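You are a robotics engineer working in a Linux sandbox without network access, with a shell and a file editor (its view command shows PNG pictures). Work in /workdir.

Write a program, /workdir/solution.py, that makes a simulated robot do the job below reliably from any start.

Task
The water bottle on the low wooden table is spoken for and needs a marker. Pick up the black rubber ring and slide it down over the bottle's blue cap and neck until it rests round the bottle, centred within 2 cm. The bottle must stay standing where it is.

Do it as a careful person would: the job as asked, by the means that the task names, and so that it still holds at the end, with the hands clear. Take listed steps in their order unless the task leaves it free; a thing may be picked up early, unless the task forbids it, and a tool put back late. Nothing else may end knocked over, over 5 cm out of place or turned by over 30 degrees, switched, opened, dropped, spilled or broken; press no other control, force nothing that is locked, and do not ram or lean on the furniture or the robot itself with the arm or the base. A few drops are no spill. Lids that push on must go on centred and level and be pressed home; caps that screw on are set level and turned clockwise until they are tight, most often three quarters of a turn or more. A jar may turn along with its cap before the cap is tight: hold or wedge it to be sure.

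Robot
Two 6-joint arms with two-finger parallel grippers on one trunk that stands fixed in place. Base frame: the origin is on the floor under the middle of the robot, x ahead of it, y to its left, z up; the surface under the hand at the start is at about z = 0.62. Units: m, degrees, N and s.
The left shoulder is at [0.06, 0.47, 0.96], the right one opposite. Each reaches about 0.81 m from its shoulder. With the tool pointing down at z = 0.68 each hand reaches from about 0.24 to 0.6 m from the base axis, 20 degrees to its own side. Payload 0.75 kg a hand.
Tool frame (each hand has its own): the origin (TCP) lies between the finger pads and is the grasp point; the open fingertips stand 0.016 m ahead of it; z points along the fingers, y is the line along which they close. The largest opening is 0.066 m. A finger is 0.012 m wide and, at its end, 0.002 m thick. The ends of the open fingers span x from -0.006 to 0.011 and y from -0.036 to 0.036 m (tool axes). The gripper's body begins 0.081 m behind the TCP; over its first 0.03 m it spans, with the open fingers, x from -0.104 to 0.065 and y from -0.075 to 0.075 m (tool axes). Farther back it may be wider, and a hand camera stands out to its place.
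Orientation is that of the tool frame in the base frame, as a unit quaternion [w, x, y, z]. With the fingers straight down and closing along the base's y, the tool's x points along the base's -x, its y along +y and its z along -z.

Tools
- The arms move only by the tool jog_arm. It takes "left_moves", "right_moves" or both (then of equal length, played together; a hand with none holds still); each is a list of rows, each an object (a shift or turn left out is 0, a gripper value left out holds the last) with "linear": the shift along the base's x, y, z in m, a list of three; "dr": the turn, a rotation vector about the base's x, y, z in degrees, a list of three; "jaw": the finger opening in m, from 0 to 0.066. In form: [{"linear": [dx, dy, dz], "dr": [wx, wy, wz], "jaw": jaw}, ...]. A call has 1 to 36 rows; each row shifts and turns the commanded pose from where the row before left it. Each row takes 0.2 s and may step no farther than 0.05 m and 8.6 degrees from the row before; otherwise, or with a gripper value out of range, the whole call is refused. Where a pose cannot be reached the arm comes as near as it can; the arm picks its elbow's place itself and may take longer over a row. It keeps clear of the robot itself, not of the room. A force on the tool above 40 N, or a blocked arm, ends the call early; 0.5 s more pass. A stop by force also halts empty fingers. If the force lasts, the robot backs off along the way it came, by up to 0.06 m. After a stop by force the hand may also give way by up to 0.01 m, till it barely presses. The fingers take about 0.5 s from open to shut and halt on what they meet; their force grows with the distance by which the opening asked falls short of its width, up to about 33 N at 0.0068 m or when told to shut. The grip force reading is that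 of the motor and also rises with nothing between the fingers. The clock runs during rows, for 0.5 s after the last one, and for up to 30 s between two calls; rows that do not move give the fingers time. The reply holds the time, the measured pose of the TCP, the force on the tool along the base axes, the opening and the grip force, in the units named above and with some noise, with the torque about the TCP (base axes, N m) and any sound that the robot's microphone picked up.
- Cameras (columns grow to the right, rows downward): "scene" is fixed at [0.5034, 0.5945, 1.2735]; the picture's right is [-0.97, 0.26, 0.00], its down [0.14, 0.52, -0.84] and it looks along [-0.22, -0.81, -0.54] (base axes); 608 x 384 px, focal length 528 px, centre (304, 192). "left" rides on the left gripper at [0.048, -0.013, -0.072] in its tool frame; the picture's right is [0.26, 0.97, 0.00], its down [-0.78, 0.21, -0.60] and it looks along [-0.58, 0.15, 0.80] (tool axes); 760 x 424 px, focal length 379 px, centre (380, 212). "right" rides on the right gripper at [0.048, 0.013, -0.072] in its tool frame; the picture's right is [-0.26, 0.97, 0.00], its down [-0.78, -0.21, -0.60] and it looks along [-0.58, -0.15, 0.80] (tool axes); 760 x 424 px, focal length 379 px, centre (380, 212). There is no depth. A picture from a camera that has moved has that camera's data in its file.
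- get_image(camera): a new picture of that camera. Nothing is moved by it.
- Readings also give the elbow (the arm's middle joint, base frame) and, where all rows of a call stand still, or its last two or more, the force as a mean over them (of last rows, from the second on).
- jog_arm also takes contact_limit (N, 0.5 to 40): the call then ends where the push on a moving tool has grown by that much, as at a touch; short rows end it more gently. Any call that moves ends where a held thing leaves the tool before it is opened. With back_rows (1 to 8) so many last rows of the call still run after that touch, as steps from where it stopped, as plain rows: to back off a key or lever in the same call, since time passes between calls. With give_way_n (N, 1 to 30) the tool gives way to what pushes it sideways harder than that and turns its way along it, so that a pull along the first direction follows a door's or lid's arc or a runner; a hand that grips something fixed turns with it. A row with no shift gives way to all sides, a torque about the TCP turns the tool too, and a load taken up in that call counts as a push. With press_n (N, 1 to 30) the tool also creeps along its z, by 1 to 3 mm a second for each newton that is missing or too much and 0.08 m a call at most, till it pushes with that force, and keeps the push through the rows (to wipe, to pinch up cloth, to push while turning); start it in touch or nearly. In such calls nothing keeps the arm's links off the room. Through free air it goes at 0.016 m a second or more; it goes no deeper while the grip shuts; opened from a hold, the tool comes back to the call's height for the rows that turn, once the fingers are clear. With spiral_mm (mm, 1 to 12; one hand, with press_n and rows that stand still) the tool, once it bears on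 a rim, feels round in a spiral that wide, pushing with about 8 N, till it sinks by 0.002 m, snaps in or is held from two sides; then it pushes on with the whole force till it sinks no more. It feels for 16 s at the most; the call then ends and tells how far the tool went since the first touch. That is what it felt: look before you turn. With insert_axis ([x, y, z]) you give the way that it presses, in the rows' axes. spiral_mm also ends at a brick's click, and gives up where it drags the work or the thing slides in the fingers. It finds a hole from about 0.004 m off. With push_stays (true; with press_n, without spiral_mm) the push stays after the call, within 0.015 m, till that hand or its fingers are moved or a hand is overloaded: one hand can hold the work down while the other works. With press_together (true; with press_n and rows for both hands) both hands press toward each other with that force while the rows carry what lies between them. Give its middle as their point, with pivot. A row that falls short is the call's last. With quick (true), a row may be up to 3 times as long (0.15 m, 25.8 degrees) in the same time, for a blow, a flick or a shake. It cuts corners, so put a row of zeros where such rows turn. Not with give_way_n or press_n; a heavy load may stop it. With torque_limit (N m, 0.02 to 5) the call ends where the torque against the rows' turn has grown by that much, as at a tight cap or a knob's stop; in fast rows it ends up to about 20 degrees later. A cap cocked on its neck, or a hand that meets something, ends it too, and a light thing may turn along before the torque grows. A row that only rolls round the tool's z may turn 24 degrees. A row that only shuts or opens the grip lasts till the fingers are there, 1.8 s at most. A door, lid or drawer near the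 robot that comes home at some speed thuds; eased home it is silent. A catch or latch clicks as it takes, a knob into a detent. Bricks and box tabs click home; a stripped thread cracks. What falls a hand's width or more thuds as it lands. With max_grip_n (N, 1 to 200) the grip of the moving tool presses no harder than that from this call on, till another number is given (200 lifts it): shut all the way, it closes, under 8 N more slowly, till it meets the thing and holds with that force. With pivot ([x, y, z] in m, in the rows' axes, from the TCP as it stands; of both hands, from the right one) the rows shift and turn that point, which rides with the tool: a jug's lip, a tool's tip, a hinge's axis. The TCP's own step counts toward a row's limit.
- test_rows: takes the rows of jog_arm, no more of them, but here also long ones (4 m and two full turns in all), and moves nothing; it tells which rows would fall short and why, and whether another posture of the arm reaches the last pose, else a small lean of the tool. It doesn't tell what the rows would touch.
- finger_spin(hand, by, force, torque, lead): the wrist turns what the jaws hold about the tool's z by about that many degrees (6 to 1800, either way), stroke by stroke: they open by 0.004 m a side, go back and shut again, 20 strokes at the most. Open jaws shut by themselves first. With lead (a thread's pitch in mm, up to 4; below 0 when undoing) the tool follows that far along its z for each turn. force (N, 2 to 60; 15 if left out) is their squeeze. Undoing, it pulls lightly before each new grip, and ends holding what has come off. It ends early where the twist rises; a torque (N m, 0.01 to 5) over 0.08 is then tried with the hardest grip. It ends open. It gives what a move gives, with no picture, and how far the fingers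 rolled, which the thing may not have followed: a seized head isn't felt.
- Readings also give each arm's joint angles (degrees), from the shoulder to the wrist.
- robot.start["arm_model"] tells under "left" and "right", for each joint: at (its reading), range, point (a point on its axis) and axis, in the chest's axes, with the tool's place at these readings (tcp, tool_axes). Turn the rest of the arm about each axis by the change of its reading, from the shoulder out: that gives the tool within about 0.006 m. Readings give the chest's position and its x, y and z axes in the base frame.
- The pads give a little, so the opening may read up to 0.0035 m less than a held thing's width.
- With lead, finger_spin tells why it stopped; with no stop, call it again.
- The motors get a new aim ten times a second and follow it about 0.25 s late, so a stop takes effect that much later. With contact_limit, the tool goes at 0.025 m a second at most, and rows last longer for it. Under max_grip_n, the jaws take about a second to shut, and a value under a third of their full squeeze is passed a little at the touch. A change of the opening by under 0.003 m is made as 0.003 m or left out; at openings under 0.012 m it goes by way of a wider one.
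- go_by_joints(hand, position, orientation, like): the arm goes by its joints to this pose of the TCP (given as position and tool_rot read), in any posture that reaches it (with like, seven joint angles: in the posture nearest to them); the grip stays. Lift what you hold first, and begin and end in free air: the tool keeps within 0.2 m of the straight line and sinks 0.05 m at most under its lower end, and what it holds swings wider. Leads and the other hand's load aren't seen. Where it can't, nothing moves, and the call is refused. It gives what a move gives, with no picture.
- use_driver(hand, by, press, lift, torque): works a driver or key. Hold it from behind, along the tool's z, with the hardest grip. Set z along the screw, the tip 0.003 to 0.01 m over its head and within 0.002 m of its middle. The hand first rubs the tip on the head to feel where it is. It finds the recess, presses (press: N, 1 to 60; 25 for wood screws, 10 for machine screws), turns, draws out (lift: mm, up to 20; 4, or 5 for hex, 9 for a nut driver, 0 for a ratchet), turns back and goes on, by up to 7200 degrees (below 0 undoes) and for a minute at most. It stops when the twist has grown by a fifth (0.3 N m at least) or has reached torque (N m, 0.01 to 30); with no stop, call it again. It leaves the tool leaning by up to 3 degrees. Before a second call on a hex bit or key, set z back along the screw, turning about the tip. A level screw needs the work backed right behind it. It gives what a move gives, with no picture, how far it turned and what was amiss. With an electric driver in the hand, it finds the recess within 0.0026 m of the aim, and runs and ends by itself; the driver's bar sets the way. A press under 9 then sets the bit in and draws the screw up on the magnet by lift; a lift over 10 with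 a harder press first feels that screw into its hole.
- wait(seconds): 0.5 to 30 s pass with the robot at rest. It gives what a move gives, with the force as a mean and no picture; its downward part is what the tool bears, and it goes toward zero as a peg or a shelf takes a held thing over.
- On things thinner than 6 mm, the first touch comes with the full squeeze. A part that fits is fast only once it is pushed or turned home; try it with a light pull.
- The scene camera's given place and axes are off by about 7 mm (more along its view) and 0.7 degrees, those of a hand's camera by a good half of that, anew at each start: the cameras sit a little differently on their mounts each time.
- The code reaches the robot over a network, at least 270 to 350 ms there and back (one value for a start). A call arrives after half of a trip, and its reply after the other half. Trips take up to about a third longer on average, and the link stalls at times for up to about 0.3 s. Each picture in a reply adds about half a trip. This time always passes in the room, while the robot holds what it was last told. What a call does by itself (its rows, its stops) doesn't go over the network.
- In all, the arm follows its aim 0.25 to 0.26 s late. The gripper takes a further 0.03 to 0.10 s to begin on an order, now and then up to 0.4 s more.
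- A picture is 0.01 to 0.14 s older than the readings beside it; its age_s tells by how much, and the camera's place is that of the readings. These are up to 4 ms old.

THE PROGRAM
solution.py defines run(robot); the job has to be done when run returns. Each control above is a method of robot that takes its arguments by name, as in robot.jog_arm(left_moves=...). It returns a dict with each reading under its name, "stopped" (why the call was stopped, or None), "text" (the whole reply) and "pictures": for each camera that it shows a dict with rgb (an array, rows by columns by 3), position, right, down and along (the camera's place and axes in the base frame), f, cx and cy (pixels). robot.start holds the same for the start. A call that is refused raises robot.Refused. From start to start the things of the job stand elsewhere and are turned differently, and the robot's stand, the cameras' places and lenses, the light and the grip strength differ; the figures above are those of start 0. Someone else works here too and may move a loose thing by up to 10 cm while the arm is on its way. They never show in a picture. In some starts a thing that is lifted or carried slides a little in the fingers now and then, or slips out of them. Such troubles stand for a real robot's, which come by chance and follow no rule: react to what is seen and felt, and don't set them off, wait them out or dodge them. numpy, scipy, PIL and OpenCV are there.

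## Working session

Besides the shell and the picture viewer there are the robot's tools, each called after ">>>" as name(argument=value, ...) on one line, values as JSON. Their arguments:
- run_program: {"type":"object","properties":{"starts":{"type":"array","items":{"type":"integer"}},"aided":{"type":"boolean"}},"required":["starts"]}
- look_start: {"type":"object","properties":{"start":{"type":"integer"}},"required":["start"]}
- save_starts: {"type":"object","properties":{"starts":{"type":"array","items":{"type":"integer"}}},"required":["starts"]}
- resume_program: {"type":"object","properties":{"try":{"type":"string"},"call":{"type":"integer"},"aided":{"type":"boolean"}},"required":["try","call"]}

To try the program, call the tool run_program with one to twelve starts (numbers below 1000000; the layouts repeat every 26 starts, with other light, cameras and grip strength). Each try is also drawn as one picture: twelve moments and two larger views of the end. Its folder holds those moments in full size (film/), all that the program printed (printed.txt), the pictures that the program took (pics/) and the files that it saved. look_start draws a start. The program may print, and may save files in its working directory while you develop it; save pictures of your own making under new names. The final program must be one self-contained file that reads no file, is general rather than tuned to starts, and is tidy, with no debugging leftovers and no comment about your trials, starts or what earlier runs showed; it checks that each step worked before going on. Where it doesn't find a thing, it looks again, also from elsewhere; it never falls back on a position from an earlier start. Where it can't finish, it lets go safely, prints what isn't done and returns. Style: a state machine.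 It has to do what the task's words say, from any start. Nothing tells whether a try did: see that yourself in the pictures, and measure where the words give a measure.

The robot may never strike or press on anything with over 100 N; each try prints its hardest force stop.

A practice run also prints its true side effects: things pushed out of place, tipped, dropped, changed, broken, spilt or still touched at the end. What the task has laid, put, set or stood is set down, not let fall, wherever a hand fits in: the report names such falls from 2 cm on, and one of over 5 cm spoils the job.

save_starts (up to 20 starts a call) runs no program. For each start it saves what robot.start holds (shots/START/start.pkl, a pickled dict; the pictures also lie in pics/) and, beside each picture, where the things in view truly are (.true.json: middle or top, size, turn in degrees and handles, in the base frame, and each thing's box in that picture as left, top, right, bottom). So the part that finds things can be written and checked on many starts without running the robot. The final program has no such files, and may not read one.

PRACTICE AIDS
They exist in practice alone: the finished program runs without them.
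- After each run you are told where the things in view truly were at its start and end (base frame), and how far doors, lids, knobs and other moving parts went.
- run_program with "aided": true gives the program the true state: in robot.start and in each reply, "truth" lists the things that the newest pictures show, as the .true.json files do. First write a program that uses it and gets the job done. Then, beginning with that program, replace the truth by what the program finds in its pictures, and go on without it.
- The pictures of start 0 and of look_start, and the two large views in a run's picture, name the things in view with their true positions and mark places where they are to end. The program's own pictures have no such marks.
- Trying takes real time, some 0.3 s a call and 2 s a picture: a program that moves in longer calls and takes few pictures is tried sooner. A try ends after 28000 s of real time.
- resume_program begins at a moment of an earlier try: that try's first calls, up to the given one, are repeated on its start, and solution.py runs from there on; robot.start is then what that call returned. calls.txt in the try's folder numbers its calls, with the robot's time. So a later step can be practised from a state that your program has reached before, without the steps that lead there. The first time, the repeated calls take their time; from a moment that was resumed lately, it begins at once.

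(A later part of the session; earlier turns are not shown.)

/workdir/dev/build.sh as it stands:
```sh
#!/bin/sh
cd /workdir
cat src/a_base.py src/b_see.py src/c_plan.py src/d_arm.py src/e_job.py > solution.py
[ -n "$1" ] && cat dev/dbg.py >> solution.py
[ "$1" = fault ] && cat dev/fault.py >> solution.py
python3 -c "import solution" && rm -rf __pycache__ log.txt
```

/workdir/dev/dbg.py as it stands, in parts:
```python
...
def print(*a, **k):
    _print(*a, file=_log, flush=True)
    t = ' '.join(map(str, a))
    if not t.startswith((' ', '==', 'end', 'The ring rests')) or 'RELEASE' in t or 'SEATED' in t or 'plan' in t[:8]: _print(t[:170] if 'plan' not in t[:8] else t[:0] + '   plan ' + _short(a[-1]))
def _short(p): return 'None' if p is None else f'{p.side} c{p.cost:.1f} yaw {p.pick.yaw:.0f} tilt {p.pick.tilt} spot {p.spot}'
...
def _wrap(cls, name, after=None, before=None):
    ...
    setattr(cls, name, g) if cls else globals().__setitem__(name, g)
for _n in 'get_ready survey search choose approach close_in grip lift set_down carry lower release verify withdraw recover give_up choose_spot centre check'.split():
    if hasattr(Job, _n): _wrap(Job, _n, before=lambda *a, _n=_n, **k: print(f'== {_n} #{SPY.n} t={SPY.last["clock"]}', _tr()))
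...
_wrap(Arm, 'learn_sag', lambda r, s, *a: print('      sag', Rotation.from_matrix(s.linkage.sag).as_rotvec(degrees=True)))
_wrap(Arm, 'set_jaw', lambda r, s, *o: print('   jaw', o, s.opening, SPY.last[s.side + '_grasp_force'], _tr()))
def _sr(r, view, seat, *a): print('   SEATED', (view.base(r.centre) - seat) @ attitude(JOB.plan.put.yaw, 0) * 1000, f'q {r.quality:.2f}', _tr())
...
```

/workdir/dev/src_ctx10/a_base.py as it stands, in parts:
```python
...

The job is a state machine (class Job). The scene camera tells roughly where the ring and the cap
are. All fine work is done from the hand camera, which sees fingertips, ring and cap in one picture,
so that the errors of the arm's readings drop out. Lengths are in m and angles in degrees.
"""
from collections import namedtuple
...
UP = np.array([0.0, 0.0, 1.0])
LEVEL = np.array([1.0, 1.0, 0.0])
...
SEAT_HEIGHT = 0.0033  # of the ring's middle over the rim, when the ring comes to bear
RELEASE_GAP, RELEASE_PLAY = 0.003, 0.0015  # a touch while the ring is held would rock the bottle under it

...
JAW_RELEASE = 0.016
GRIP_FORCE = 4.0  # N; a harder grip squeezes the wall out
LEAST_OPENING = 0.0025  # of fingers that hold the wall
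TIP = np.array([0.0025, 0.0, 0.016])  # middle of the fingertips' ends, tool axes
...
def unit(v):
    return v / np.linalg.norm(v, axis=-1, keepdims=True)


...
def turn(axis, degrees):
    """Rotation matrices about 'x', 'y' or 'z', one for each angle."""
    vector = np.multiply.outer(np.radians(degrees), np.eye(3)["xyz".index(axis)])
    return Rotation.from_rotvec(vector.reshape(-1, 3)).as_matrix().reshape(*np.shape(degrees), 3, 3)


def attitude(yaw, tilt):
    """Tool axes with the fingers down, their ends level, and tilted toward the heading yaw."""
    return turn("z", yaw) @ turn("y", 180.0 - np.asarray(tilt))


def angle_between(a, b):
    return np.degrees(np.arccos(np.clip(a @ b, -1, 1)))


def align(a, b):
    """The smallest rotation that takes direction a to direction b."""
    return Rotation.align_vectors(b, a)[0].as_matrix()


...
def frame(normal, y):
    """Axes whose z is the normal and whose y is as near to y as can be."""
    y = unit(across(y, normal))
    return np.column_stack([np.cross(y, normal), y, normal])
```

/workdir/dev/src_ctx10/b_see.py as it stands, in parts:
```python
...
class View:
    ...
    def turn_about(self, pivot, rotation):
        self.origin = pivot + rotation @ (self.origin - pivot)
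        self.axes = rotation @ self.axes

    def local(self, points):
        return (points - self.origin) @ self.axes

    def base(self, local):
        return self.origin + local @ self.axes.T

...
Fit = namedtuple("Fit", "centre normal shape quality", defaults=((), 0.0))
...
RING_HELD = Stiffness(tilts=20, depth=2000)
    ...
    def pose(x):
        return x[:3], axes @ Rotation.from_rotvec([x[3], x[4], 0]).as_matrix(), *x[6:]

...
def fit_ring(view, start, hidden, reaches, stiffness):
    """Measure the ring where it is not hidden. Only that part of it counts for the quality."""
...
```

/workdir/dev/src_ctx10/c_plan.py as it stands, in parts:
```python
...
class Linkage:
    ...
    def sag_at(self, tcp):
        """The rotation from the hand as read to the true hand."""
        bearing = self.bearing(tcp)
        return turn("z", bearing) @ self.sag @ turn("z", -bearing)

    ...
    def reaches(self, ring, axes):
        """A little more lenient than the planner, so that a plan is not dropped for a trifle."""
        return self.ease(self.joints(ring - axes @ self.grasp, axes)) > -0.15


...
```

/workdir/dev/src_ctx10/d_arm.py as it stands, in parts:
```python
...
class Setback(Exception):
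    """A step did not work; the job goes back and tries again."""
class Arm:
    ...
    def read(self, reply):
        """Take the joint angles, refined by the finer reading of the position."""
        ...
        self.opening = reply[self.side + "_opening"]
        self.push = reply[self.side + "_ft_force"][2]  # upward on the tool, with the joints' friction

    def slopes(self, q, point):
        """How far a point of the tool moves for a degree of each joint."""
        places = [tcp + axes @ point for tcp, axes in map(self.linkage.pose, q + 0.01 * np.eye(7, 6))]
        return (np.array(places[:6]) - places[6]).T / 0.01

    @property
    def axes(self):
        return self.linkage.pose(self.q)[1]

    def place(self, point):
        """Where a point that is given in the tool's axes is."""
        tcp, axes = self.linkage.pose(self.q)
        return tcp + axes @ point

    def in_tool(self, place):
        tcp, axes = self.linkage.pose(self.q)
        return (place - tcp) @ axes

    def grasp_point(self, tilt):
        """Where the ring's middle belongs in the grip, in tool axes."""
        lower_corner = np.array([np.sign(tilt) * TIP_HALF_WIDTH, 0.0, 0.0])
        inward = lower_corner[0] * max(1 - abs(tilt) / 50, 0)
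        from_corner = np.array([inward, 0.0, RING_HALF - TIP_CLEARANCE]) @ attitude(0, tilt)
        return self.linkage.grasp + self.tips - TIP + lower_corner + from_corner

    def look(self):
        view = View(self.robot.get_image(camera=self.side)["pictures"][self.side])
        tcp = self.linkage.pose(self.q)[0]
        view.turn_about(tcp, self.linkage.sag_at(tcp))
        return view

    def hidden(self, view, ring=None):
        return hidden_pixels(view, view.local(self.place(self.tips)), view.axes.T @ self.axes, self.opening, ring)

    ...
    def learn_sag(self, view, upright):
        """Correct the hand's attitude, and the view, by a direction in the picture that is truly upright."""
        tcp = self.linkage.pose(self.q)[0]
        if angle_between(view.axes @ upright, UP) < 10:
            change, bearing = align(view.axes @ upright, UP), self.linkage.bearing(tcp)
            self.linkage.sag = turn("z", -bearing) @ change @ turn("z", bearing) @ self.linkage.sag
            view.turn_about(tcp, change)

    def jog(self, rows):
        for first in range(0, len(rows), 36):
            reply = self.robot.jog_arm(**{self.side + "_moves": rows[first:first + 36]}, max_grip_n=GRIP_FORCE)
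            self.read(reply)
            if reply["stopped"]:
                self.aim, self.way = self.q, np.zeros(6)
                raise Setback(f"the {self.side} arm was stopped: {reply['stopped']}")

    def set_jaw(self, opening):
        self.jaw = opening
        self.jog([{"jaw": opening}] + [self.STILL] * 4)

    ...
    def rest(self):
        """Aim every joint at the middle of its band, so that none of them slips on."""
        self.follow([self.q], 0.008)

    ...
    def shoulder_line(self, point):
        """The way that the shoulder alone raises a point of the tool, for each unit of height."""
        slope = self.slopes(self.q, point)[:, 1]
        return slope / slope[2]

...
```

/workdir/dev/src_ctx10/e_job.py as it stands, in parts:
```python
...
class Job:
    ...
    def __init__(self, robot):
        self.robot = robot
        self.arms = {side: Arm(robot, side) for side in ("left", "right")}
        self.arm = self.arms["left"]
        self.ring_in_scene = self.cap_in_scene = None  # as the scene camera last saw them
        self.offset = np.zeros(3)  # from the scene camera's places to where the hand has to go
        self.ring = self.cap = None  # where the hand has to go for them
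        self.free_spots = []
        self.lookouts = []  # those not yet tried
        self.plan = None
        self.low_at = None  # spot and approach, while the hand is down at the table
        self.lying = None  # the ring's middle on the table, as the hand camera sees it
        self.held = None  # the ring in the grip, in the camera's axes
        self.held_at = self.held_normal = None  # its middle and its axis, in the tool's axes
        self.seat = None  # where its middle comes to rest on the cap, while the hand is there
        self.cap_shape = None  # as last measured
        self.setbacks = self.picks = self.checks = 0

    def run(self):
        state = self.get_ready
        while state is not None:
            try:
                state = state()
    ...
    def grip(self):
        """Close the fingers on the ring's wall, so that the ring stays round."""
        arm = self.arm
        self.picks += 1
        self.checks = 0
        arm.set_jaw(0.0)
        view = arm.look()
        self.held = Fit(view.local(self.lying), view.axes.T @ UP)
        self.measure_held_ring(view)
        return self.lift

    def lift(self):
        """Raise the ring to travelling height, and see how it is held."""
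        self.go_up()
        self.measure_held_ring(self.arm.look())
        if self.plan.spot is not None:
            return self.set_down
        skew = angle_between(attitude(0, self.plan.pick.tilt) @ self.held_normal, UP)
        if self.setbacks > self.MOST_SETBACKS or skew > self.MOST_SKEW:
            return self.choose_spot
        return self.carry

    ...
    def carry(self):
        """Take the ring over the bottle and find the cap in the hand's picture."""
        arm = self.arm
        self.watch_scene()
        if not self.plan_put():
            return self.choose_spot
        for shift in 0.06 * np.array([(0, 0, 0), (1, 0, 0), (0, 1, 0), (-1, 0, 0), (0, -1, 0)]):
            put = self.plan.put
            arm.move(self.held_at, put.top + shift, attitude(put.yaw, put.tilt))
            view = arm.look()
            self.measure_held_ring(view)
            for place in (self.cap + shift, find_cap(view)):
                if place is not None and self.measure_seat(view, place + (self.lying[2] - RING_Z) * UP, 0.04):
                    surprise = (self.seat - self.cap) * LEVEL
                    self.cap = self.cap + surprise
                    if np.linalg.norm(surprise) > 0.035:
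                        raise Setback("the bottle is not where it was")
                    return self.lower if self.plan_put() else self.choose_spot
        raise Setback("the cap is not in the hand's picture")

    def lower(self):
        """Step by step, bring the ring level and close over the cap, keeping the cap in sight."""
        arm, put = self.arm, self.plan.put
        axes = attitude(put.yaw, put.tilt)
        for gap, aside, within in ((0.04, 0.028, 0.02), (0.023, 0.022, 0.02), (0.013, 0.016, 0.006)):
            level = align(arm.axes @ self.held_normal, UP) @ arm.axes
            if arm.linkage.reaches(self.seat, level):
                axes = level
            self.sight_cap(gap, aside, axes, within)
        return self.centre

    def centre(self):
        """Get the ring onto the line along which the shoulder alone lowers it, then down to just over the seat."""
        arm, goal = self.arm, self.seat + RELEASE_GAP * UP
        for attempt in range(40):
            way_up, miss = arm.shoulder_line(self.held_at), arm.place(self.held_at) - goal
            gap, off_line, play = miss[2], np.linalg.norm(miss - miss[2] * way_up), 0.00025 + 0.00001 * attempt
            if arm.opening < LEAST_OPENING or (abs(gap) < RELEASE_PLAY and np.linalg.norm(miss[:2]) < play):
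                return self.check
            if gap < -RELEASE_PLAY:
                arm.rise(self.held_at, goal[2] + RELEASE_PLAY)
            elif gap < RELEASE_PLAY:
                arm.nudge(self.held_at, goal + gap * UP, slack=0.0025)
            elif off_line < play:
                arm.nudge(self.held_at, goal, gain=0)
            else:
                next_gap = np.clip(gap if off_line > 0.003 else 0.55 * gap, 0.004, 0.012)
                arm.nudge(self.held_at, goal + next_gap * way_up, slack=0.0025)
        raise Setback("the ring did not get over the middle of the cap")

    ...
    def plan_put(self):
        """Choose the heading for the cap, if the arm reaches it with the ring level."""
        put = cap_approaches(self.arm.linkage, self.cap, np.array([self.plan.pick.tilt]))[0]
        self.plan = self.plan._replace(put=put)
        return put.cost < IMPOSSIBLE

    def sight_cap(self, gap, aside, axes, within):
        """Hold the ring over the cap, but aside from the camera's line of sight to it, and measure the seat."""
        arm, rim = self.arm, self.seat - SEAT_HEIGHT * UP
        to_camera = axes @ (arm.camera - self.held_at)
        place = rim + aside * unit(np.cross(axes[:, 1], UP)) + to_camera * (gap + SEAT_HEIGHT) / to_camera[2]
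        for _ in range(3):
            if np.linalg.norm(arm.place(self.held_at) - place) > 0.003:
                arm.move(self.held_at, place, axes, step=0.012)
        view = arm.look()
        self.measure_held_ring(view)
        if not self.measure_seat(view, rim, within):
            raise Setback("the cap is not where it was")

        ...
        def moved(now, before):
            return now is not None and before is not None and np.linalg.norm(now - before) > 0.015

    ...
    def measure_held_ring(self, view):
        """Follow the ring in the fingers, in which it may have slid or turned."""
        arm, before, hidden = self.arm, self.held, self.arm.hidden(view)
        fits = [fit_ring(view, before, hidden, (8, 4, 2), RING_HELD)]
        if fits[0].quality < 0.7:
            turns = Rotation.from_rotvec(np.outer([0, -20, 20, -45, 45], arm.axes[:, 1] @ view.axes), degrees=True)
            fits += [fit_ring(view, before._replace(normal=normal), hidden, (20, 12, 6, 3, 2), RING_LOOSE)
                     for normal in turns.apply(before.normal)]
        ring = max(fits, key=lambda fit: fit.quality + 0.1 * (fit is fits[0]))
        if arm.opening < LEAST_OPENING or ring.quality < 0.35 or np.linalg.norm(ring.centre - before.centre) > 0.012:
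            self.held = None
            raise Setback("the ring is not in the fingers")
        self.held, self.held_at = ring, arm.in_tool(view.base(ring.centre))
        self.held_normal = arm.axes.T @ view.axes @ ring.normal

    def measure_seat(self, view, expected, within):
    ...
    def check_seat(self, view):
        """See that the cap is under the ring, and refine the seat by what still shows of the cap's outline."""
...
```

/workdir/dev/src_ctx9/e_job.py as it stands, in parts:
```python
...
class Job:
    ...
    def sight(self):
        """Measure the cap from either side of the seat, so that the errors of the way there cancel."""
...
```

>>> resume_program(try="103_start2003", call=25, aided=true)

```text
start 2003: the program ran to its end; ended at 267 s after 24 calls; force stops 0; side effects: sealring is still touched; picture: runs/119_start2003/film.png
truly, at the start (base frame, m): rubber sealing ring middle [0.355, -0.058, 0.623], turned 73.0 degrees; water bottle middle [0.524, 0.057, 0.733], turned 72.0 degrees; copper washer middle [0.446, -0.3, 0.622], turned 90.0 degrees
truly, at the end (base frame, m): rubber sealing ring middle [0.331, -0.031, 0.913], turned 75.0 degrees; water bottle middle [0.524, 0.057, 0.733], turned 72.0 degrees; copper washer middle [0.446, -0.3, 0.622], turned 90.0 degrees
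4 64.7 0.0054 4.5 None [(array([ -8.,  -9., -18.]), 3)]
4 83.1 0.0054 4.8 None [(array([ -7.,  -8., -18.]), 3)]
4 101.4 0.0054 4.7 None [(array([ -8.,  -8., -17.]), 4)]
8 119.7 0.0054 6.2 None [(array([ -8.,  -8., -18.]), 4)]
8 138.1 0.0054 5.7 None [(array([ -7.,  -8., -17.]), 5)]
8 156.5 0.0054 6.4 None [(array([ -7.,  -8., -17.]), 5)]
12 174.8 0.005 11.6 None [(array([ -7.,  -8., -17.]), 6)]
12 193.2 0.005 12.0 None [(array([ -7.,  -9., -17.]), 6)]
12 211.5 0.005 11.8 None [(array([ -7.,  -8., -17.]), 7)]
18 229.8 0.005 16.4 None [(array([ -7.,  -9., -17.]), 8)]
18 248.1 0.0048 15.3 None [(array([ -7.,  -8., -17.]), 8)]
18 266.5 0.0048 15.8 None [(array([ -8.,  -8., -17.]), 9)]
```

>>> resume_program(try="104_start2008", call=25, aided=true)

```text
start 2008: the program ran to its end; ended at 267 s after 24 calls; force stops 0; side effects: sealring is still touched; picture: runs/120_start2008/film.png
truly, at the start (base frame, m): rubber sealing ring middle [0.474, 0.153, 0.623], turned 143.0 degrees; water bottle middle [0.397, 0.176, 0.733], turned 6.0 degrees
truly, at the end (base frame, m): rubber sealing ring middle [0.474, 0.151, 0.909], turned 143.0 degrees; water bottle middle [0.397, 0.176, 0.733], turned 6.0 degrees
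4 65.2 0.0065 4.9 None [(array([  0., -14., -15.]), 5)]
4 83.5 0.0065 4.3 None [(array([  0., -14., -14.]), 5)]
4 101.9 0.0065 4.0 None [(array([  1., -14., -14.]), 6)]
8 120.2 0.0062 7.7 None [(array([  0., -14., -15.]), 6)]
8 138.5 0.0062 7.7 None [(array([  0., -14., -15.]), 9)]
8 156.8 0.0062 7.6 None [(array([  1., -14., -15.]), 9)]
12 175.1 0.0062 10.6 None [(array([  1., -14., -14.]), 9)]
12 193.5 0.0062 10.4 None [(array([  1., -14., -14.]), 10)]
12 211.9 0.0059 10.0 None [(array([  1., -14., -15.]), 10)]
18 230.2 0.0059 15.3 None [(array([  0., -13., -15.]), 10)]
18 248.5 0.0059 15.1 None [(array([  1., -14., -15.]), 10)]
18 266.9 0.0059 15.5 None [(array([  1., -14., -15.]), 10)]
```

>>> resume_program(try="104_start2012", call=57, aided=true)

```text
start 2012: the program ran to its end; ended at 321 s after 24 calls; force stops 0; side effects: sealring is still touched; picture: runs/121_start2012/film.png
truly, at the start (base frame, m): rubber sealing ring middle [0.446, -0.115, 0.623], turned 89.0 degrees; water bottle middle [0.498, 0.064, 0.733], turned 103.0 degrees; copper washer middle [0.51, -0.188, 0.622], turned 90.0 degrees
truly, at the end (base frame, m): rubber sealing ring middle [0.449, -0.133, 0.922], turned 85.0 degrees; water bottle middle [0.498, 0.064, 0.733], turned 103.0 degrees; copper washer middle [0.51, -0.188, 0.622], turned 90.0 degrees
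4 118.7 0.0051 6.2 None [(array([17., 14., -5.]), 3)]
4 137.1 0.0051 5.4 None [(array([18., 14., -5.]), 3)]
4 155.4 0.0051 5.7 None [(array([18., 13., -5.]), 3)]
8 173.7 0.0051 5.1 None [(array([17., 13., -5.]), 3)]
8 192.1 0.0051 5.4 None [(array([17., 14., -4.]), 3)]
8 210.6 0.0051 5.7 None [(array([17., 13., -4.]), 3)]
12 229.0 0.0047 12.1 None [(array([18., 14., -5.]), 3)]
12 247.4 0.0047 12.2 None [(array([17., 13., -4.]), 4)]
12 265.9 0.0047 12.6 None [(array([17., 13., -4.]), 4)]
18 284.2 0.0047 15.8 None [(array([17., 13., -4.]), 4)]
18 302.6 0.0047 16.4 None [(array([17., 13., -4.]), 4)]
18 320.9 0.0047 15.8 None [(array([17., 13., -4.]), 5)]
```

```bash
cd /workdir && python3 - <<'E'
import re
def sub(f,a,b,n=1):
    s=open(f).read(); assert s.count(a)==n,(f,a,s.count(a)); open(f,'w').write(s.replace(a,b))
A,D,J='src/a_base.py','src/d_arm.py','src/e_job.py'
sub(A,'''The job is a state machine (class Job). The scene camera tells roughly where the ring and the cap
are. All fine work is done from the hand camera, which sees fingertips, ring and cap in one picture,
so that the errors of the arm's readings drop out. Lengths are in m and angles in degrees.''',
'''The job is a state machine (class Job). The scene camera tells roughly where the ring and the cap
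are. All fine work is done from the hand camera, which sees fingertips, ring and cap in one picture,
so that the errors of the arm's readings drop out. The ring is taken by its wall, with one finger in
the hole, so that it stays round. Lengths are in m and angles in degrees.''')
sub(A,'RELEASE_GAP, RELEASE_PLAY = 0.003, 0.0015','RELEASE_GAP, RELEASE_PLAY = 0.0022, 0.0011')
sub(A,'GRIP_FORCE = 4.0 ','GRIP_FORCE = 10.0 ')
sub(A,'LEAST_OPENING = 0.0025  # of fingers that hold the wall','LEAST_OPENING, MOST_OPENING = 0.0025, 0.010  # of fingers that hold the wall')
sub(D,'''        tcp = self.linkage.pose(self.q)[0]
        if angle_between(view.axes @ upright, UP) < 10:
            change, bearing = align(view.axes @ upright, UP), self.linkage.bearing(tcp)
            self.linkage.sag = turn("z", -bearing) @ change @ turn("z", bearing) @ self.linkage.sag
            view.turn_about(tcp, change)
''','''        if angle_between(view.axes @ upright, UP) < 10:
            change = align(view.axes @ upright, UP)
            self.correct_attitude(change)
            view.turn_about(self.tcp, change)

    def learn_heading(self, moved, drift):
        """Correct the hand's heading by how a thing at rest seemed to drift while the hand moved."""
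        truly, seemingly = moved * LEVEL, (moved - drift) * LEVEL
        if np.linalg.norm(truly) > 0.02 and np.linalg.norm(drift * LEVEL) < 0.25 * np.linalg.norm(truly):
            self.correct_attitude(align(seemingly, truly))

    def correct_attitude(self, change):
        bearing = self.linkage.bearing(self.tcp)
        self.linkage.sag = turn("z", -bearing) @ change @ turn("z", bearing) @ self.linkage.sag
''')
sub(D,'''    @property
    def axes(self):
        return self.linkage.pose(self.q)[1]
''','''    @property
    def tcp(self):
        return self.linkage.pose(self.q)[0]

    @property
    def axes(self):
        return self.linkage.pose(self.q)[1]

    @property
    def holds_wall(self):
        return self.jaw == 0 and LEAST_OPENING < self.opening < MOST_OPENING
''')
sub(D,'''        tcp, axes = self.linkage.pose(self.q)
        return tcp + axes @ point
''','''        return self.tcp + self.axes @ point
''')
sub(D,'''        tcp, axes = self.linkage.pose(self.q)
        return (place - tcp) @ axes
''','''        return (place - self.tcp) @ self.axes
''')
sub(D,'''        tcp = self.linkage.pose(self.q)[0]
        view.turn_about(tcp, self.linkage.sag_at(tcp))
''','''        view.turn_about(self.tcp, self.linkage.sag_at(self.tcp))
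''')
sub(J,'''        self.checks = 0
        arm.set_jaw(0.0)
        view = arm.look()
        self.held = Fit(view.local(self.lying), view.axes.T @ UP)
''','''        self.checks = 0
        arm.rest()
        arm.set_jaw(0.0)
        view = arm.look()
        self.held = Fit(view.local(self.lying), view.axes.T @ UP)
''')
sub(J,'return self.lower if self.plan_put() else self.choose_spot','return self.orient if self.plan_put() else self.choose_spot')
sub(J,'''    def lower(self):
        """Step by step, bring the ring level and close over the cap, keeping the cap in sight."""
        arm, put = self.arm, self.plan.put
        axes = attitude(put.yaw, put.tilt)
        for gap, aside, within in ((0.04, 0.028, 0.02), (0.023, 0.022, 0.02), (0.013, 0.016, 0.006)):
            level = align(arm.axes @ self.held_normal, UP) @ arm.axes
            if arm.linkage.reaches(self.seat, level):
                axes = level
            self.sight_cap(gap, aside, axes, within)
        return self.centre
''','''    def orient(self):
        """See the cap from two sides. That tells how far the hand's heading is off its reading."""
        sightings = []
        for sideways in (-0.02, 0.02):
            self.sight_cap(0.032, 0.025, sideways, 0.02)
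            sightings.append(np.array([self.arm.tcp, self.seat]))
        self.arm.learn_heading(*sightings[1] - sightings[0])
        return self.lower

    def lower(self):
        """Step by step, bring the ring close over the cap, keeping the cap in sight."""
        self.sight_cap(0.023, 0.021, 0.0, 0.02)
        self.sight_cap(0.014, 0.016, 0.0, 0.006)
        return self.centre
''')
sub(J,'''        for attempt in range(40):
            way_up, miss = arm.shoulder_line(self.held_at), arm.place(self.held_at) - goal
            gap, off_line, play = miss[2], np.linalg.norm(miss - miss[2] * way_up), 0.00025 + 0.00001 * attempt
            if arm.opening < LEAST_OPENING or (''','''        for attempt in range(70):
            way_up, miss = arm.shoulder_line(self.held_at), arm.place(self.held_at) - goal
            gap, off_line, play = miss[2], np.linalg.norm(miss - miss[2] * way_up), 0.0003 + 0.000006 * attempt
            if not arm.holds_wall or (''')
sub(J,'''        self.measure_held_ring(view)
        self.check_seat(view)
''','''        if not self.measure_held_ring(view):
            raise Setback("the ring is not clear in the picture")
        self.check_seat(view)
''')
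sub(J,'''    def sight_cap(self, gap, aside, axes, within):
        """Hold the ring over the cap, but aside from the camera's line of sight to it, and measure the seat."""
        arm, rim = self.arm, self.seat - SEAT_HEIGHT * UP
        to_camera = axes @ (arm.camera - self.held_at)
        place = rim + aside * unit(np.cross(axes[:, 1], UP)) + to_camera * (gap + SEAT_HEIGHT) / to_camera[2]
''','''    def sight_cap(self, gap, ahead, sideways, within):
        """Hold the ring level over the cap, but off the camera's line of sight to it, and measure the seat."""
        arm, rim = self.arm, self.seat - SEAT_HEIGHT * UP
        level = align(arm.axes @ self.held_normal, UP) @ arm.axes
        axes = level if arm.linkage.reaches(self.seat, level) else arm.axes
        to_camera = axes @ (arm.camera - self.held_at)
        place = rim + frame(UP, axes[:, 1]) @ [ahead, sideways, 0] + to_camera * (gap + SEAT_HEIGHT) / to_camera[2]
''')
sub(J,'''        """Follow the ring in the fingers, in which it may have slid or turned."""
        arm, before, hidden = self.arm, self.held, self.arm.hidden(view)
        fits = [fit_ring(view, before, hidden, (8, 4, 2), RING_HELD)]
''','''        """Follow the ring in the fingers, in which it may have slid or turned. Tells whether it shows clearly."""
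        arm, before, hidden = self.arm, self.held, self.arm.hidden(view)
        if not arm.holds_wall:
            self.held = None
            raise Setback("the ring is not in the fingers")
        fits = [fit_ring(view, before, hidden, (8, 4, 2), RING_HELD)]
''')
sub(J,'''        if arm.opening < LEAST_OPENING or ring.quality < 0.35 or np.linalg.norm(ring.centre - before.centre) > 0.012:
            self.held = None
            raise Setback("the ring is not in the fingers")
        self.held, self.held_at = ring, arm.in_tool(view.base(ring.centre))
        self.held_normal = arm.axes.T @ view.axes @ ring.normal
''','''        clear = ring.quality > 0.35 and np.linalg.norm(ring.centre - before.centre) < 0.012
        self.held = ring if clear else before
        self.held_at = arm.in_tool(view.base(self.held.centre))
        self.held_normal = arm.axes.T @ view.axes @ self.held.normal
        return clear
''')
sub('dev/dbg.py',"choose_spot centre check'","choose_spot centre check orient'")
sub('dev/dbg.py',"_wrap(Arm, 'set_jaw'","_wrap(Arm, 'learn_heading', lambda r, s, *a: print('   HEADING', np.array(a).ravel() * 1000, Rotation.from_matrix(s.linkage.sag).as_rotvec(degrees=True)))\n_wrap(Arm, 'set_jaw'")
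sub('dev/dbg.py',"or 'SEATED' in t","or 'SEATED' in t or 'HEADING' in t")
E
sh dev/build.sh dev && echo built
```

```text
built
```

```bash
cd /workdir && python3 - <<'E'
def sub(f,a,b,n=1):
    s=open(f).read(); assert s.count(a)==n,(f,a,s.count(a)); open(f,'w').write(s.replace(a,b))
J='src/e_job.py'
sub(J,'axes = level if arm.linkage.reaches(self.seat, level) else arm.axes','axes = level if arm.linkage.reaches(self.seat, level) else attitude(self.plan.put.yaw, self.plan.put.tilt)')
sub(J,'if self.setbacks > self.MOST_SETBACKS or skew > self.MOST_SKEW:','if self.setbacks > self.MOST_SETBACKS or self.checks >= self.MOST_CHECKS or skew > self.MOST_SKEW:')
E
sh dev/build.sh dev && echo built
```

```text
built
```

>>> run_program(starts=[2014,2015,2005,2012,2013,2002,2016,2017,2018,2019,2020,2021], aided=true)

```text
start 2014: the program ran to its end; ended at 999 s after 750 calls; force stops 11, the hardest at 44 N; side effects: none; picture: runs/122_start2014/film.png
truly, at the start (base frame, m): rubber sealing ring middle [0.4, 0.089, 0.623], turned 18.0 degrees; water bottle middle [0.324, 0.18, 0.733], turned 28.0 degrees; copper washer middle [0.462, -0.2, 0.622], turned 90.0 degrees
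truly, at the end (base frame, m): rubber sealing ring middle [0.328, 0.044, 0.623], turned -24.0 degrees; water bottle middle [0.324, 0.179, 0.733], turned 27.0 degrees; napkin middle [0.349, 0.9, 0.622], its own corners [[0.479, 0.839, 0.621], [0.477, 0.845, 0.622], [0.471, 0.841, 0.623], [0.469, 0.837, 0.624]], 26% lying open
's picture.
Setback: the cap is not in the hand's picture.
   HEADING [30.6  26.29  0.4  -0.67 -0.38  0.47] [-2.04  1.66  8.24]
Setback: the left arm was stopped: stopped in row 2 (left hand): the force on the tool passed its limit at 40 N (the readings are from after the stop); the commanded pose
   HEADING [30.7  24.2   0.49 -0.37 -0.5   1.02] [-2.13  1.79  7.99]
Setback: the left arm was stopped: stopped in row 3 (left hand): the force on the tool passed its limit at 40 N (the readings are from after the stop); the commanded pose
   HEADING [28.59 24.01 -2.08 -0.27 -0.5   0.43] [-2.    1.06  7.67]
Setback: the left arm was stopped: stopped in row 3 (left hand): the force on the tool passed its limit at 40 N (the readings are from after the stop); the commanded pose
   HEADING [27.09 27.8  -0.5  -0.15 -0.4   0.13] [-2.24  1.78  7.44]
Setback: the left arm was stopped: stopped in row 2 (left hand): the force on the tool passed its limit at 42 N (the readings are from after the stop); the commanded pose
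   HEADING [28.2  28.1   1.19 -0.54 -0.5   0.59] [-2.04  1.24  7.46]
Setback: the left arm was stopped: stopped in row 2 (left hand): the force on the tool passed its limit at 40 N (the readings are from after the stop); the commanded pose
   HEADING [30.89 26.61  0.2  -0.39 -0.31  0.75] [-2.16  1.12  7.49]
Setback: the left arm was stopped: stopped in row 2 (left hand): the force on the tool passed its limit at 40 N (the readings are from after the stop); the commanded pose
   HEADING [29.2  24.2  -3.39 -0.21 -0.29  0.29] [-1.96  1.24  7.35]
Setback: the left arm was stopped: stopped in row 3 (left hand): the force on the tool passed its limit at 44 N (the readings are from after the stop); the commanded pose
   HEADING [30.09 26.6   0.31 -0.76 -0.39  0.84] [-2.1   1.51  7.65]
Setback: the left arm was stopped: stopped in row 2 (left hand): the force on the tool passed its limit at 40 N (the readings are from after the stop); the commanded pose
   HEADING [29.69 26.5   1.21 -1.09 -0.49  0.55] [-2.13  1.54  8.16]
Setback: the left arm was stopped: stopped in row 2 (left hand): the force on the tool passed its limit at 40 N (the readings are from after the stop); the commanded pose
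   HEADING [27.89 26.5   1.11 -0.13 -0.5   0.55] [-2.04  1.26  7.75]
Setback: the left arm was stopped: stopped in row 2 (left hand): the force on the tool passed its limit at 40 N (the readings are from after the stop); the commanded pose
Not done: the ring is not on the bottle.

start 2015: the program ran to its end; ended at 120 s after 72 calls; force stops 0; side effects: none; picture: runs/122_start2015/film.png
truly, at the start (base frame, m): rubber sealing ring middle [0.466, -0.159, 0.623], turned 102.0 degrees; water bottle middle [0.332, -0.001, 0.733], turned 84.0 degrees; copper washer middle [0.235, -0.236, 0.622], turned 45.0 degrees
truly, at the end (base frame, m): rubber sealing ring middle [0.333, -0.001, 0.849], turned 95.0 degrees; water bottle middle [0.332, -0.001, 0.733], turned 84.0 degrees
   plan right c0.0 yaw 39 tilt 0.0 spot None
   HEADING [-20.51  34.09  -2.5   -0.47  -0.37   0.33] [-0.12  2.34  0.85]
   RELEASE miss [-0.09  0.21  1.31] checks 2 # 65
   SEATED [-0.61  0.03 -0.38] q 0.60  ring[0.333, -0.001, 0.849] t1 bot[0.332, -0.001] t0

start 2005: the program ran to its end; ended at 333 s after 194 calls; force stops 0; side effects: none; picture: runs/122_start2005/film.png
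truly, at the start (base frame, m): rubber sealing ring middle [0.256, -0.238, 0.623], turned -103.0 degrees; water bottle middle [0.446, 0.127, 0.733], turned 46.0 degrees; copper washer middle [0.349, -0.3, 0.622], turned 90.0 degrees
truly, at the end (base frame, m): rubber sealing ring middle [0.446, 0.127, 0.849], turned -129.0 degrees; water bottle middle [0.446, 0.127, 0.733], turned 46.0 degrees
   plan right c24.2 yaw 143 tilt 40.0 spot None
   plan right c24.2 yaw 143 tilt 40.0 spot None
   plan right c24.2 yaw 143 tilt 40.0 spot None
   plan right c24.2 yaw 143 tilt 40.0 spot None
   plan right c24.2 yaw 143 tilt 40.0 spot None
   plan right c9.9 yaw 38 tilt -7.5 spot [ 0.33 -0.05  0.62]
Setback: the plan does not suit the place where the ring truly lies.
   plan right c7.3 yaw 124 tilt 20.0 spot [ 0.33 -0.01  0.62]
   plan left c0.0 yaw -14 tilt 0.0 spot None
Setback: the plan does not suit the place where the ring truly lies.
   plan left c0.8 yaw -45 tilt 10.0 spot None
   HEADING [27.5  30.5   1.1  -1.65 -0.18  0.69] [-1.94 -2.25  1.51]
   RELEASE miss [-0.19  0.03  3.1 ] checks 2 # 187
   SEATED [-0.16  0.07  0.73] q 0.96  ring[0.446, 0.127, 0.849] t1 bot[0.446, 0.127] t0

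start 2012: the program ran to its end; ended at 260 s after 169 calls; force stops 0; side effects: none; picture: runs/122_start2012/film.png
truly, at the start (base frame, m): rubber sealing ring middle [0.446, -0.115, 0.623], turned 89.0 degrees; water bottle middle [0.498, 0.064, 0.733], turned 103.0 degrees; copper washer middle [0.51, -0.188, 0.622], turned 90.0 degrees
truly, at the end (base frame, m): rubber sealing ring middle [0.497, 0.063, 0.849], turned 65.0 degrees; water bottle middle [0.498, 0.064, 0.733], turned 103.0 degrees
   plan right c12.9 yaw -78 tilt -37.5 spot None
   HEADING [34.91 -3.3  -5.3   0.55 -0.23 -0.73] [-0.02 -2.23 -0.29]
   RELEASE miss [ 0.03 -0.43  3.02] checks 4 # 161
   SEATED [-0.52  0.27 -0.44] q 0.97  ring[0.497, 0.063, 0.849] t4 bot[0.498, 0.064] t0

start 2013: the program ran to its end; ended at 173 s after 116 calls; force stops 0; side effects: none; picture: runs/122_start2013/film.png
truly, at the start (base frame, m): rubber sealing ring middle [0.346, 0.005, 0.623], turned 155.0 degrees; water bottle middle [0.42, 0.41, 0.733], turned 156.0 degrees; copper washer middle [0.46, -0.076, 0.622], turned 90.0 degrees
truly, at the end (base frame, m): rubber sealing ring middle [0.418, 0.411, 0.849], turned -172.0 degrees; water bottle middle [0.42, 0.41, 0.733], turned 156.0 degrees; napkin middle [0.399, 0.9, 0.622], its own corners [[0.529, 0.839, 0.621], [0.527, 0.845, 0.622], [0.521, 0.841, 0.623], [0.519, 0.837, 0.624]], 26% lying open
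   plan left c0.4 yaw -45 tilt 7.5 spot None
   HEADING [ 0.31 32.21 -1.    0.55  0.85  0.48] [-0.6  -1.35 -0.99]
   RELEASE miss [-0.4   0.33  0.97] checks 4 # 109
   SEATED [1.17 0.57 1.07] q 0.82  ring[0.418, 0.411, 0.849] t14 bot[0.42, 0.41] t0

start 2002: the program ran to its end; ended at 365 s after 252 calls; force stops 0; side effects: none; picture: runs/122_start2002/film.png
truly, at the start (base frame, m): rubber sealing ring middle [0.362, 0.0, 0.623], turned 124.0 degrees; water bottle middle [0.513, 0.015, 0.733], turned -29.0 degrees; copper washer middle [0.4, -0.187, 0.622], turned 45.0 degrees
truly, at the end (base frame, m): rubber sealing ring middle [0.513, 0.015, 0.849], turned 127.0 degrees; water bottle middle [0.513, 0.015, 0.733], turned -29.0 degrees
   plan left c5.9 yaw -27 tilt 22.5 spot None
   HEADING [24.2  36.2   0.7  -2.82  2.01  0.2 ] [-1.71 -1.09  4.56]
   RELEASE miss [0.43 0.27 2.86] checks 7 # 244
   SEATED [-0.31  0.43  0.31] q 0.78  ring[0.513, 0.015, 0.849] t2 bot[0.513, 0.015] t0

start 2016: the program ran to its end; ended at 111 s after 63 calls; force stops 0; side effects: none; picture: runs/122_start2016/film.png
truly, at the start (base frame, m): rubber sealing ring middle [0.307, -0.035, 0.623], turned -121.0 degrees; water bottle middle [0.496, 0.101, 0.733], turned 123.0 degrees
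truly, at the end (base frame, m): rubber sealing ring middle [0.496, 0.101, 0.849], turned -96.0 degrees; water bottle middle [0.496, 0.101, 0.733], turned 124.0 degrees
   plan left c2.7 yaw -64 tilt 15.0 spot None
   HEADING [25.1  33.5   1.91  2.07 -1.72 -0.96] [ 1.35 -2.22 -3.67]
   RELEASE miss [-0.07  0.2   2.97] checks 2 # 56
   SEATED [0.38 0.18 0.56] q 0.93  ring[0.496, 0.101, 0.849] t1 bot[0.496, 0.101] t0

start 2017: the program ran to its end; ended at 176 s after 102 calls; force stops 0; side effects: none; picture: runs/122_start2017/film.png
truly, at the start (base frame, m): rubber sealing ring middle [0.495, -0.051, 0.623], turned 39.0 degrees; water bottle middle [0.393, 0.293, 0.733], turned -33.0 degrees
truly, at the end (base frame, m): rubber sealing ring middle [0.394, 0.292, 0.849], turned 42.0 degrees; water bottle middle [0.393, 0.293, 0.733], turned -33.0 degrees
   plan right c8.8 yaw 28 tilt 25.0 spot [0.41 0.01 0.62]
Setback: the right arm was stopped: stopped in row 8 (right hand): the held thing left the tool; the commanded pose is now the measured one.
Setback: the ring is not in the fingers.
   plan left c0.1 yaw -27 tilt 2.5 spot None
   HEADING [19.79 34.59 -2.7  -2.43  0.34  0.3 ] [-1.26  0.12  3.19]
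   RELEASE miss [0.21 0.05 2.69] checks 1 # 95
   SEATED [-0.97 -0.06 -0.03] q 0.96  ring[0.394, 0.292, 0.849] t3 bot[0.393, 0.293] t0

start 2018: the program ran to its end; ended at 315 s after 182 calls; force stops 0; side effects: none; picture: runs/122_start2018/film.png
truly, at the start (base frame, m): rubber sealing ring middle [0.408, -0.172, 0.623], turned 77.0 degrees; water bottle middle [0.457, 0.088, 0.733], turned -121.0 degrees
truly, at the end (base frame, m): rubber sealing ring middle [0.457, 0.088, 0.849], turned 115.0 degrees; water bottle middle [0.457, 0.088, 0.733], turned -121.0 degrees; napkin middle [0.399, 0.95, 0.622], its own corners [[0.529, 0.889, 0.621], [0.527, 0.895, 0.622], [0.521, 0.891, 0.623], [0.519, 0.887, 0.624]], 26% lying open
   plan right c5.7 yaw 41 tilt 7.5 spot [ 0.33 -0.01  0.62]
   plan left c0.6 yaw -31 tilt 7.5 spot None
   HEADING [32.5  27.6   1.9  -1.76  0.04 -0.27] [ 1.23 -2.31  1.51]
   RELEASE miss [-0.16  0.17  2.91] checks 4 # 174
   SEATED [ 0.21 -0.06  0.14] q 0.96  ring[0.457, 0.088, 0.849] t1 bot[0.457, 0.088] t0

start 2019: the program ran to its end; ended at 204 s after 115 calls; force stops 0; side effects: none; picture: runs/122_start2019/film.png
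truly, at the start (base frame, m): rubber sealing ring middle [0.402, -0.145, 0.623], turned 146.0 degrees; water bottle middle [0.505, 0.045, 0.733], turned 62.0 degrees; copper washer middle [0.504, -0.25, 0.622], turned 90.0 degrees
truly, at the end (base frame, m): rubber sealing ring middle [0.503, 0.047, 0.849], turned -155.0 degrees; water bottle middle [0.505, 0.045, 0.733], turned 62.0 degrees; napkin middle [0.399, 0.85, 0.622], its own corners [[0.529, 0.79, 0.621], [0.527, 0.796, 0.622], [0.521, 0.791, 0.623], [0.518, 0.787, 0.624]], 26% lying open
   plan right c7.8 yaw 45 tilt 0.0 spot [ 0.31 -0.03  0.62]
   plan left c3.7 yaw -79 tilt 20.0 spot None
   HEADING [18.31 37.09 -1.9   2.79 -1.73  1.1 ] [ 7.65 -0.15 -4.39]
   RELEASE miss [-0.33 -0.05  2.87] checks 2 # 108
   SEATED [ 2.18 -0.08  0.27] q 0.71  ring[0.503, 0.047, 0.849] t15 bot[0.505, 0.045] t0

start 2020: the program ran to its end; ended at 134 s after 87 calls; force stops 0; side effects: none; picture: runs/122_start2020/film.png
truly, at the start (base frame, m): rubber sealing ring middle [0.384, 0.006, 0.623], turned -58.0 degrees; water bottle middle [0.557, 0.182, 0.733], turned 25.0 degrees; copper washer middle [0.46, -0.211, 0.622], turned 90.0 degrees
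truly, at the end (base frame, m): rubber sealing ring middle [0.557, 0.182, 0.849], turned -52.0 degrees; water bottle middle [0.557, 0.182, 0.733], turned 25.0 degrees
   plan left c1.7 yaw -39 tilt 15.0 spot None
   HEADING [22.99 33.91  0.01 -2.25  1.74  0.02] [-1.62 -1.06  3.97]
   RELEASE miss [-0.24 -0.18  3.21] checks 3 # 80
   SEATED [ 0.05 -0.4   0.49] q 0.91  ring[0.557, 0.182, 0.849] t0 bot[0.557, 0.182] t0

start 2021: the program ran to its end; ended at 135 s after 78 calls; force stops 0; side effects: none; picture: runs/122_start2021/film.png
truly, at the start (base frame, m): rubber sealing ring middle [0.439, -0.006, 0.623], turned 52.0 degrees; water bottle middle [0.343, 0.124, 0.733], turned -100.0 degrees
truly, at the end (base frame, m): rubber sealing ring middle [0.343, 0.125, 0.849], turned 81.0 degrees; water bottle middle [0.343, 0.124, 0.733], turned -101.0 degrees
   plan right c5.5 yaw 21 tilt 25.0 spot None
   HEADING [-31.2   26.8    2.7   -0.94  -0.94  -0.13] [-1.32  1.16  1.85]
   RELEASE miss [-0.24  0.29  1.87] checks 2 # 70
   SEATED [-0.29  0.44 -0.96] q 0.66  ring[0.343, 0.125, 0.849] t4 bot[0.343, 0.124] t0
```

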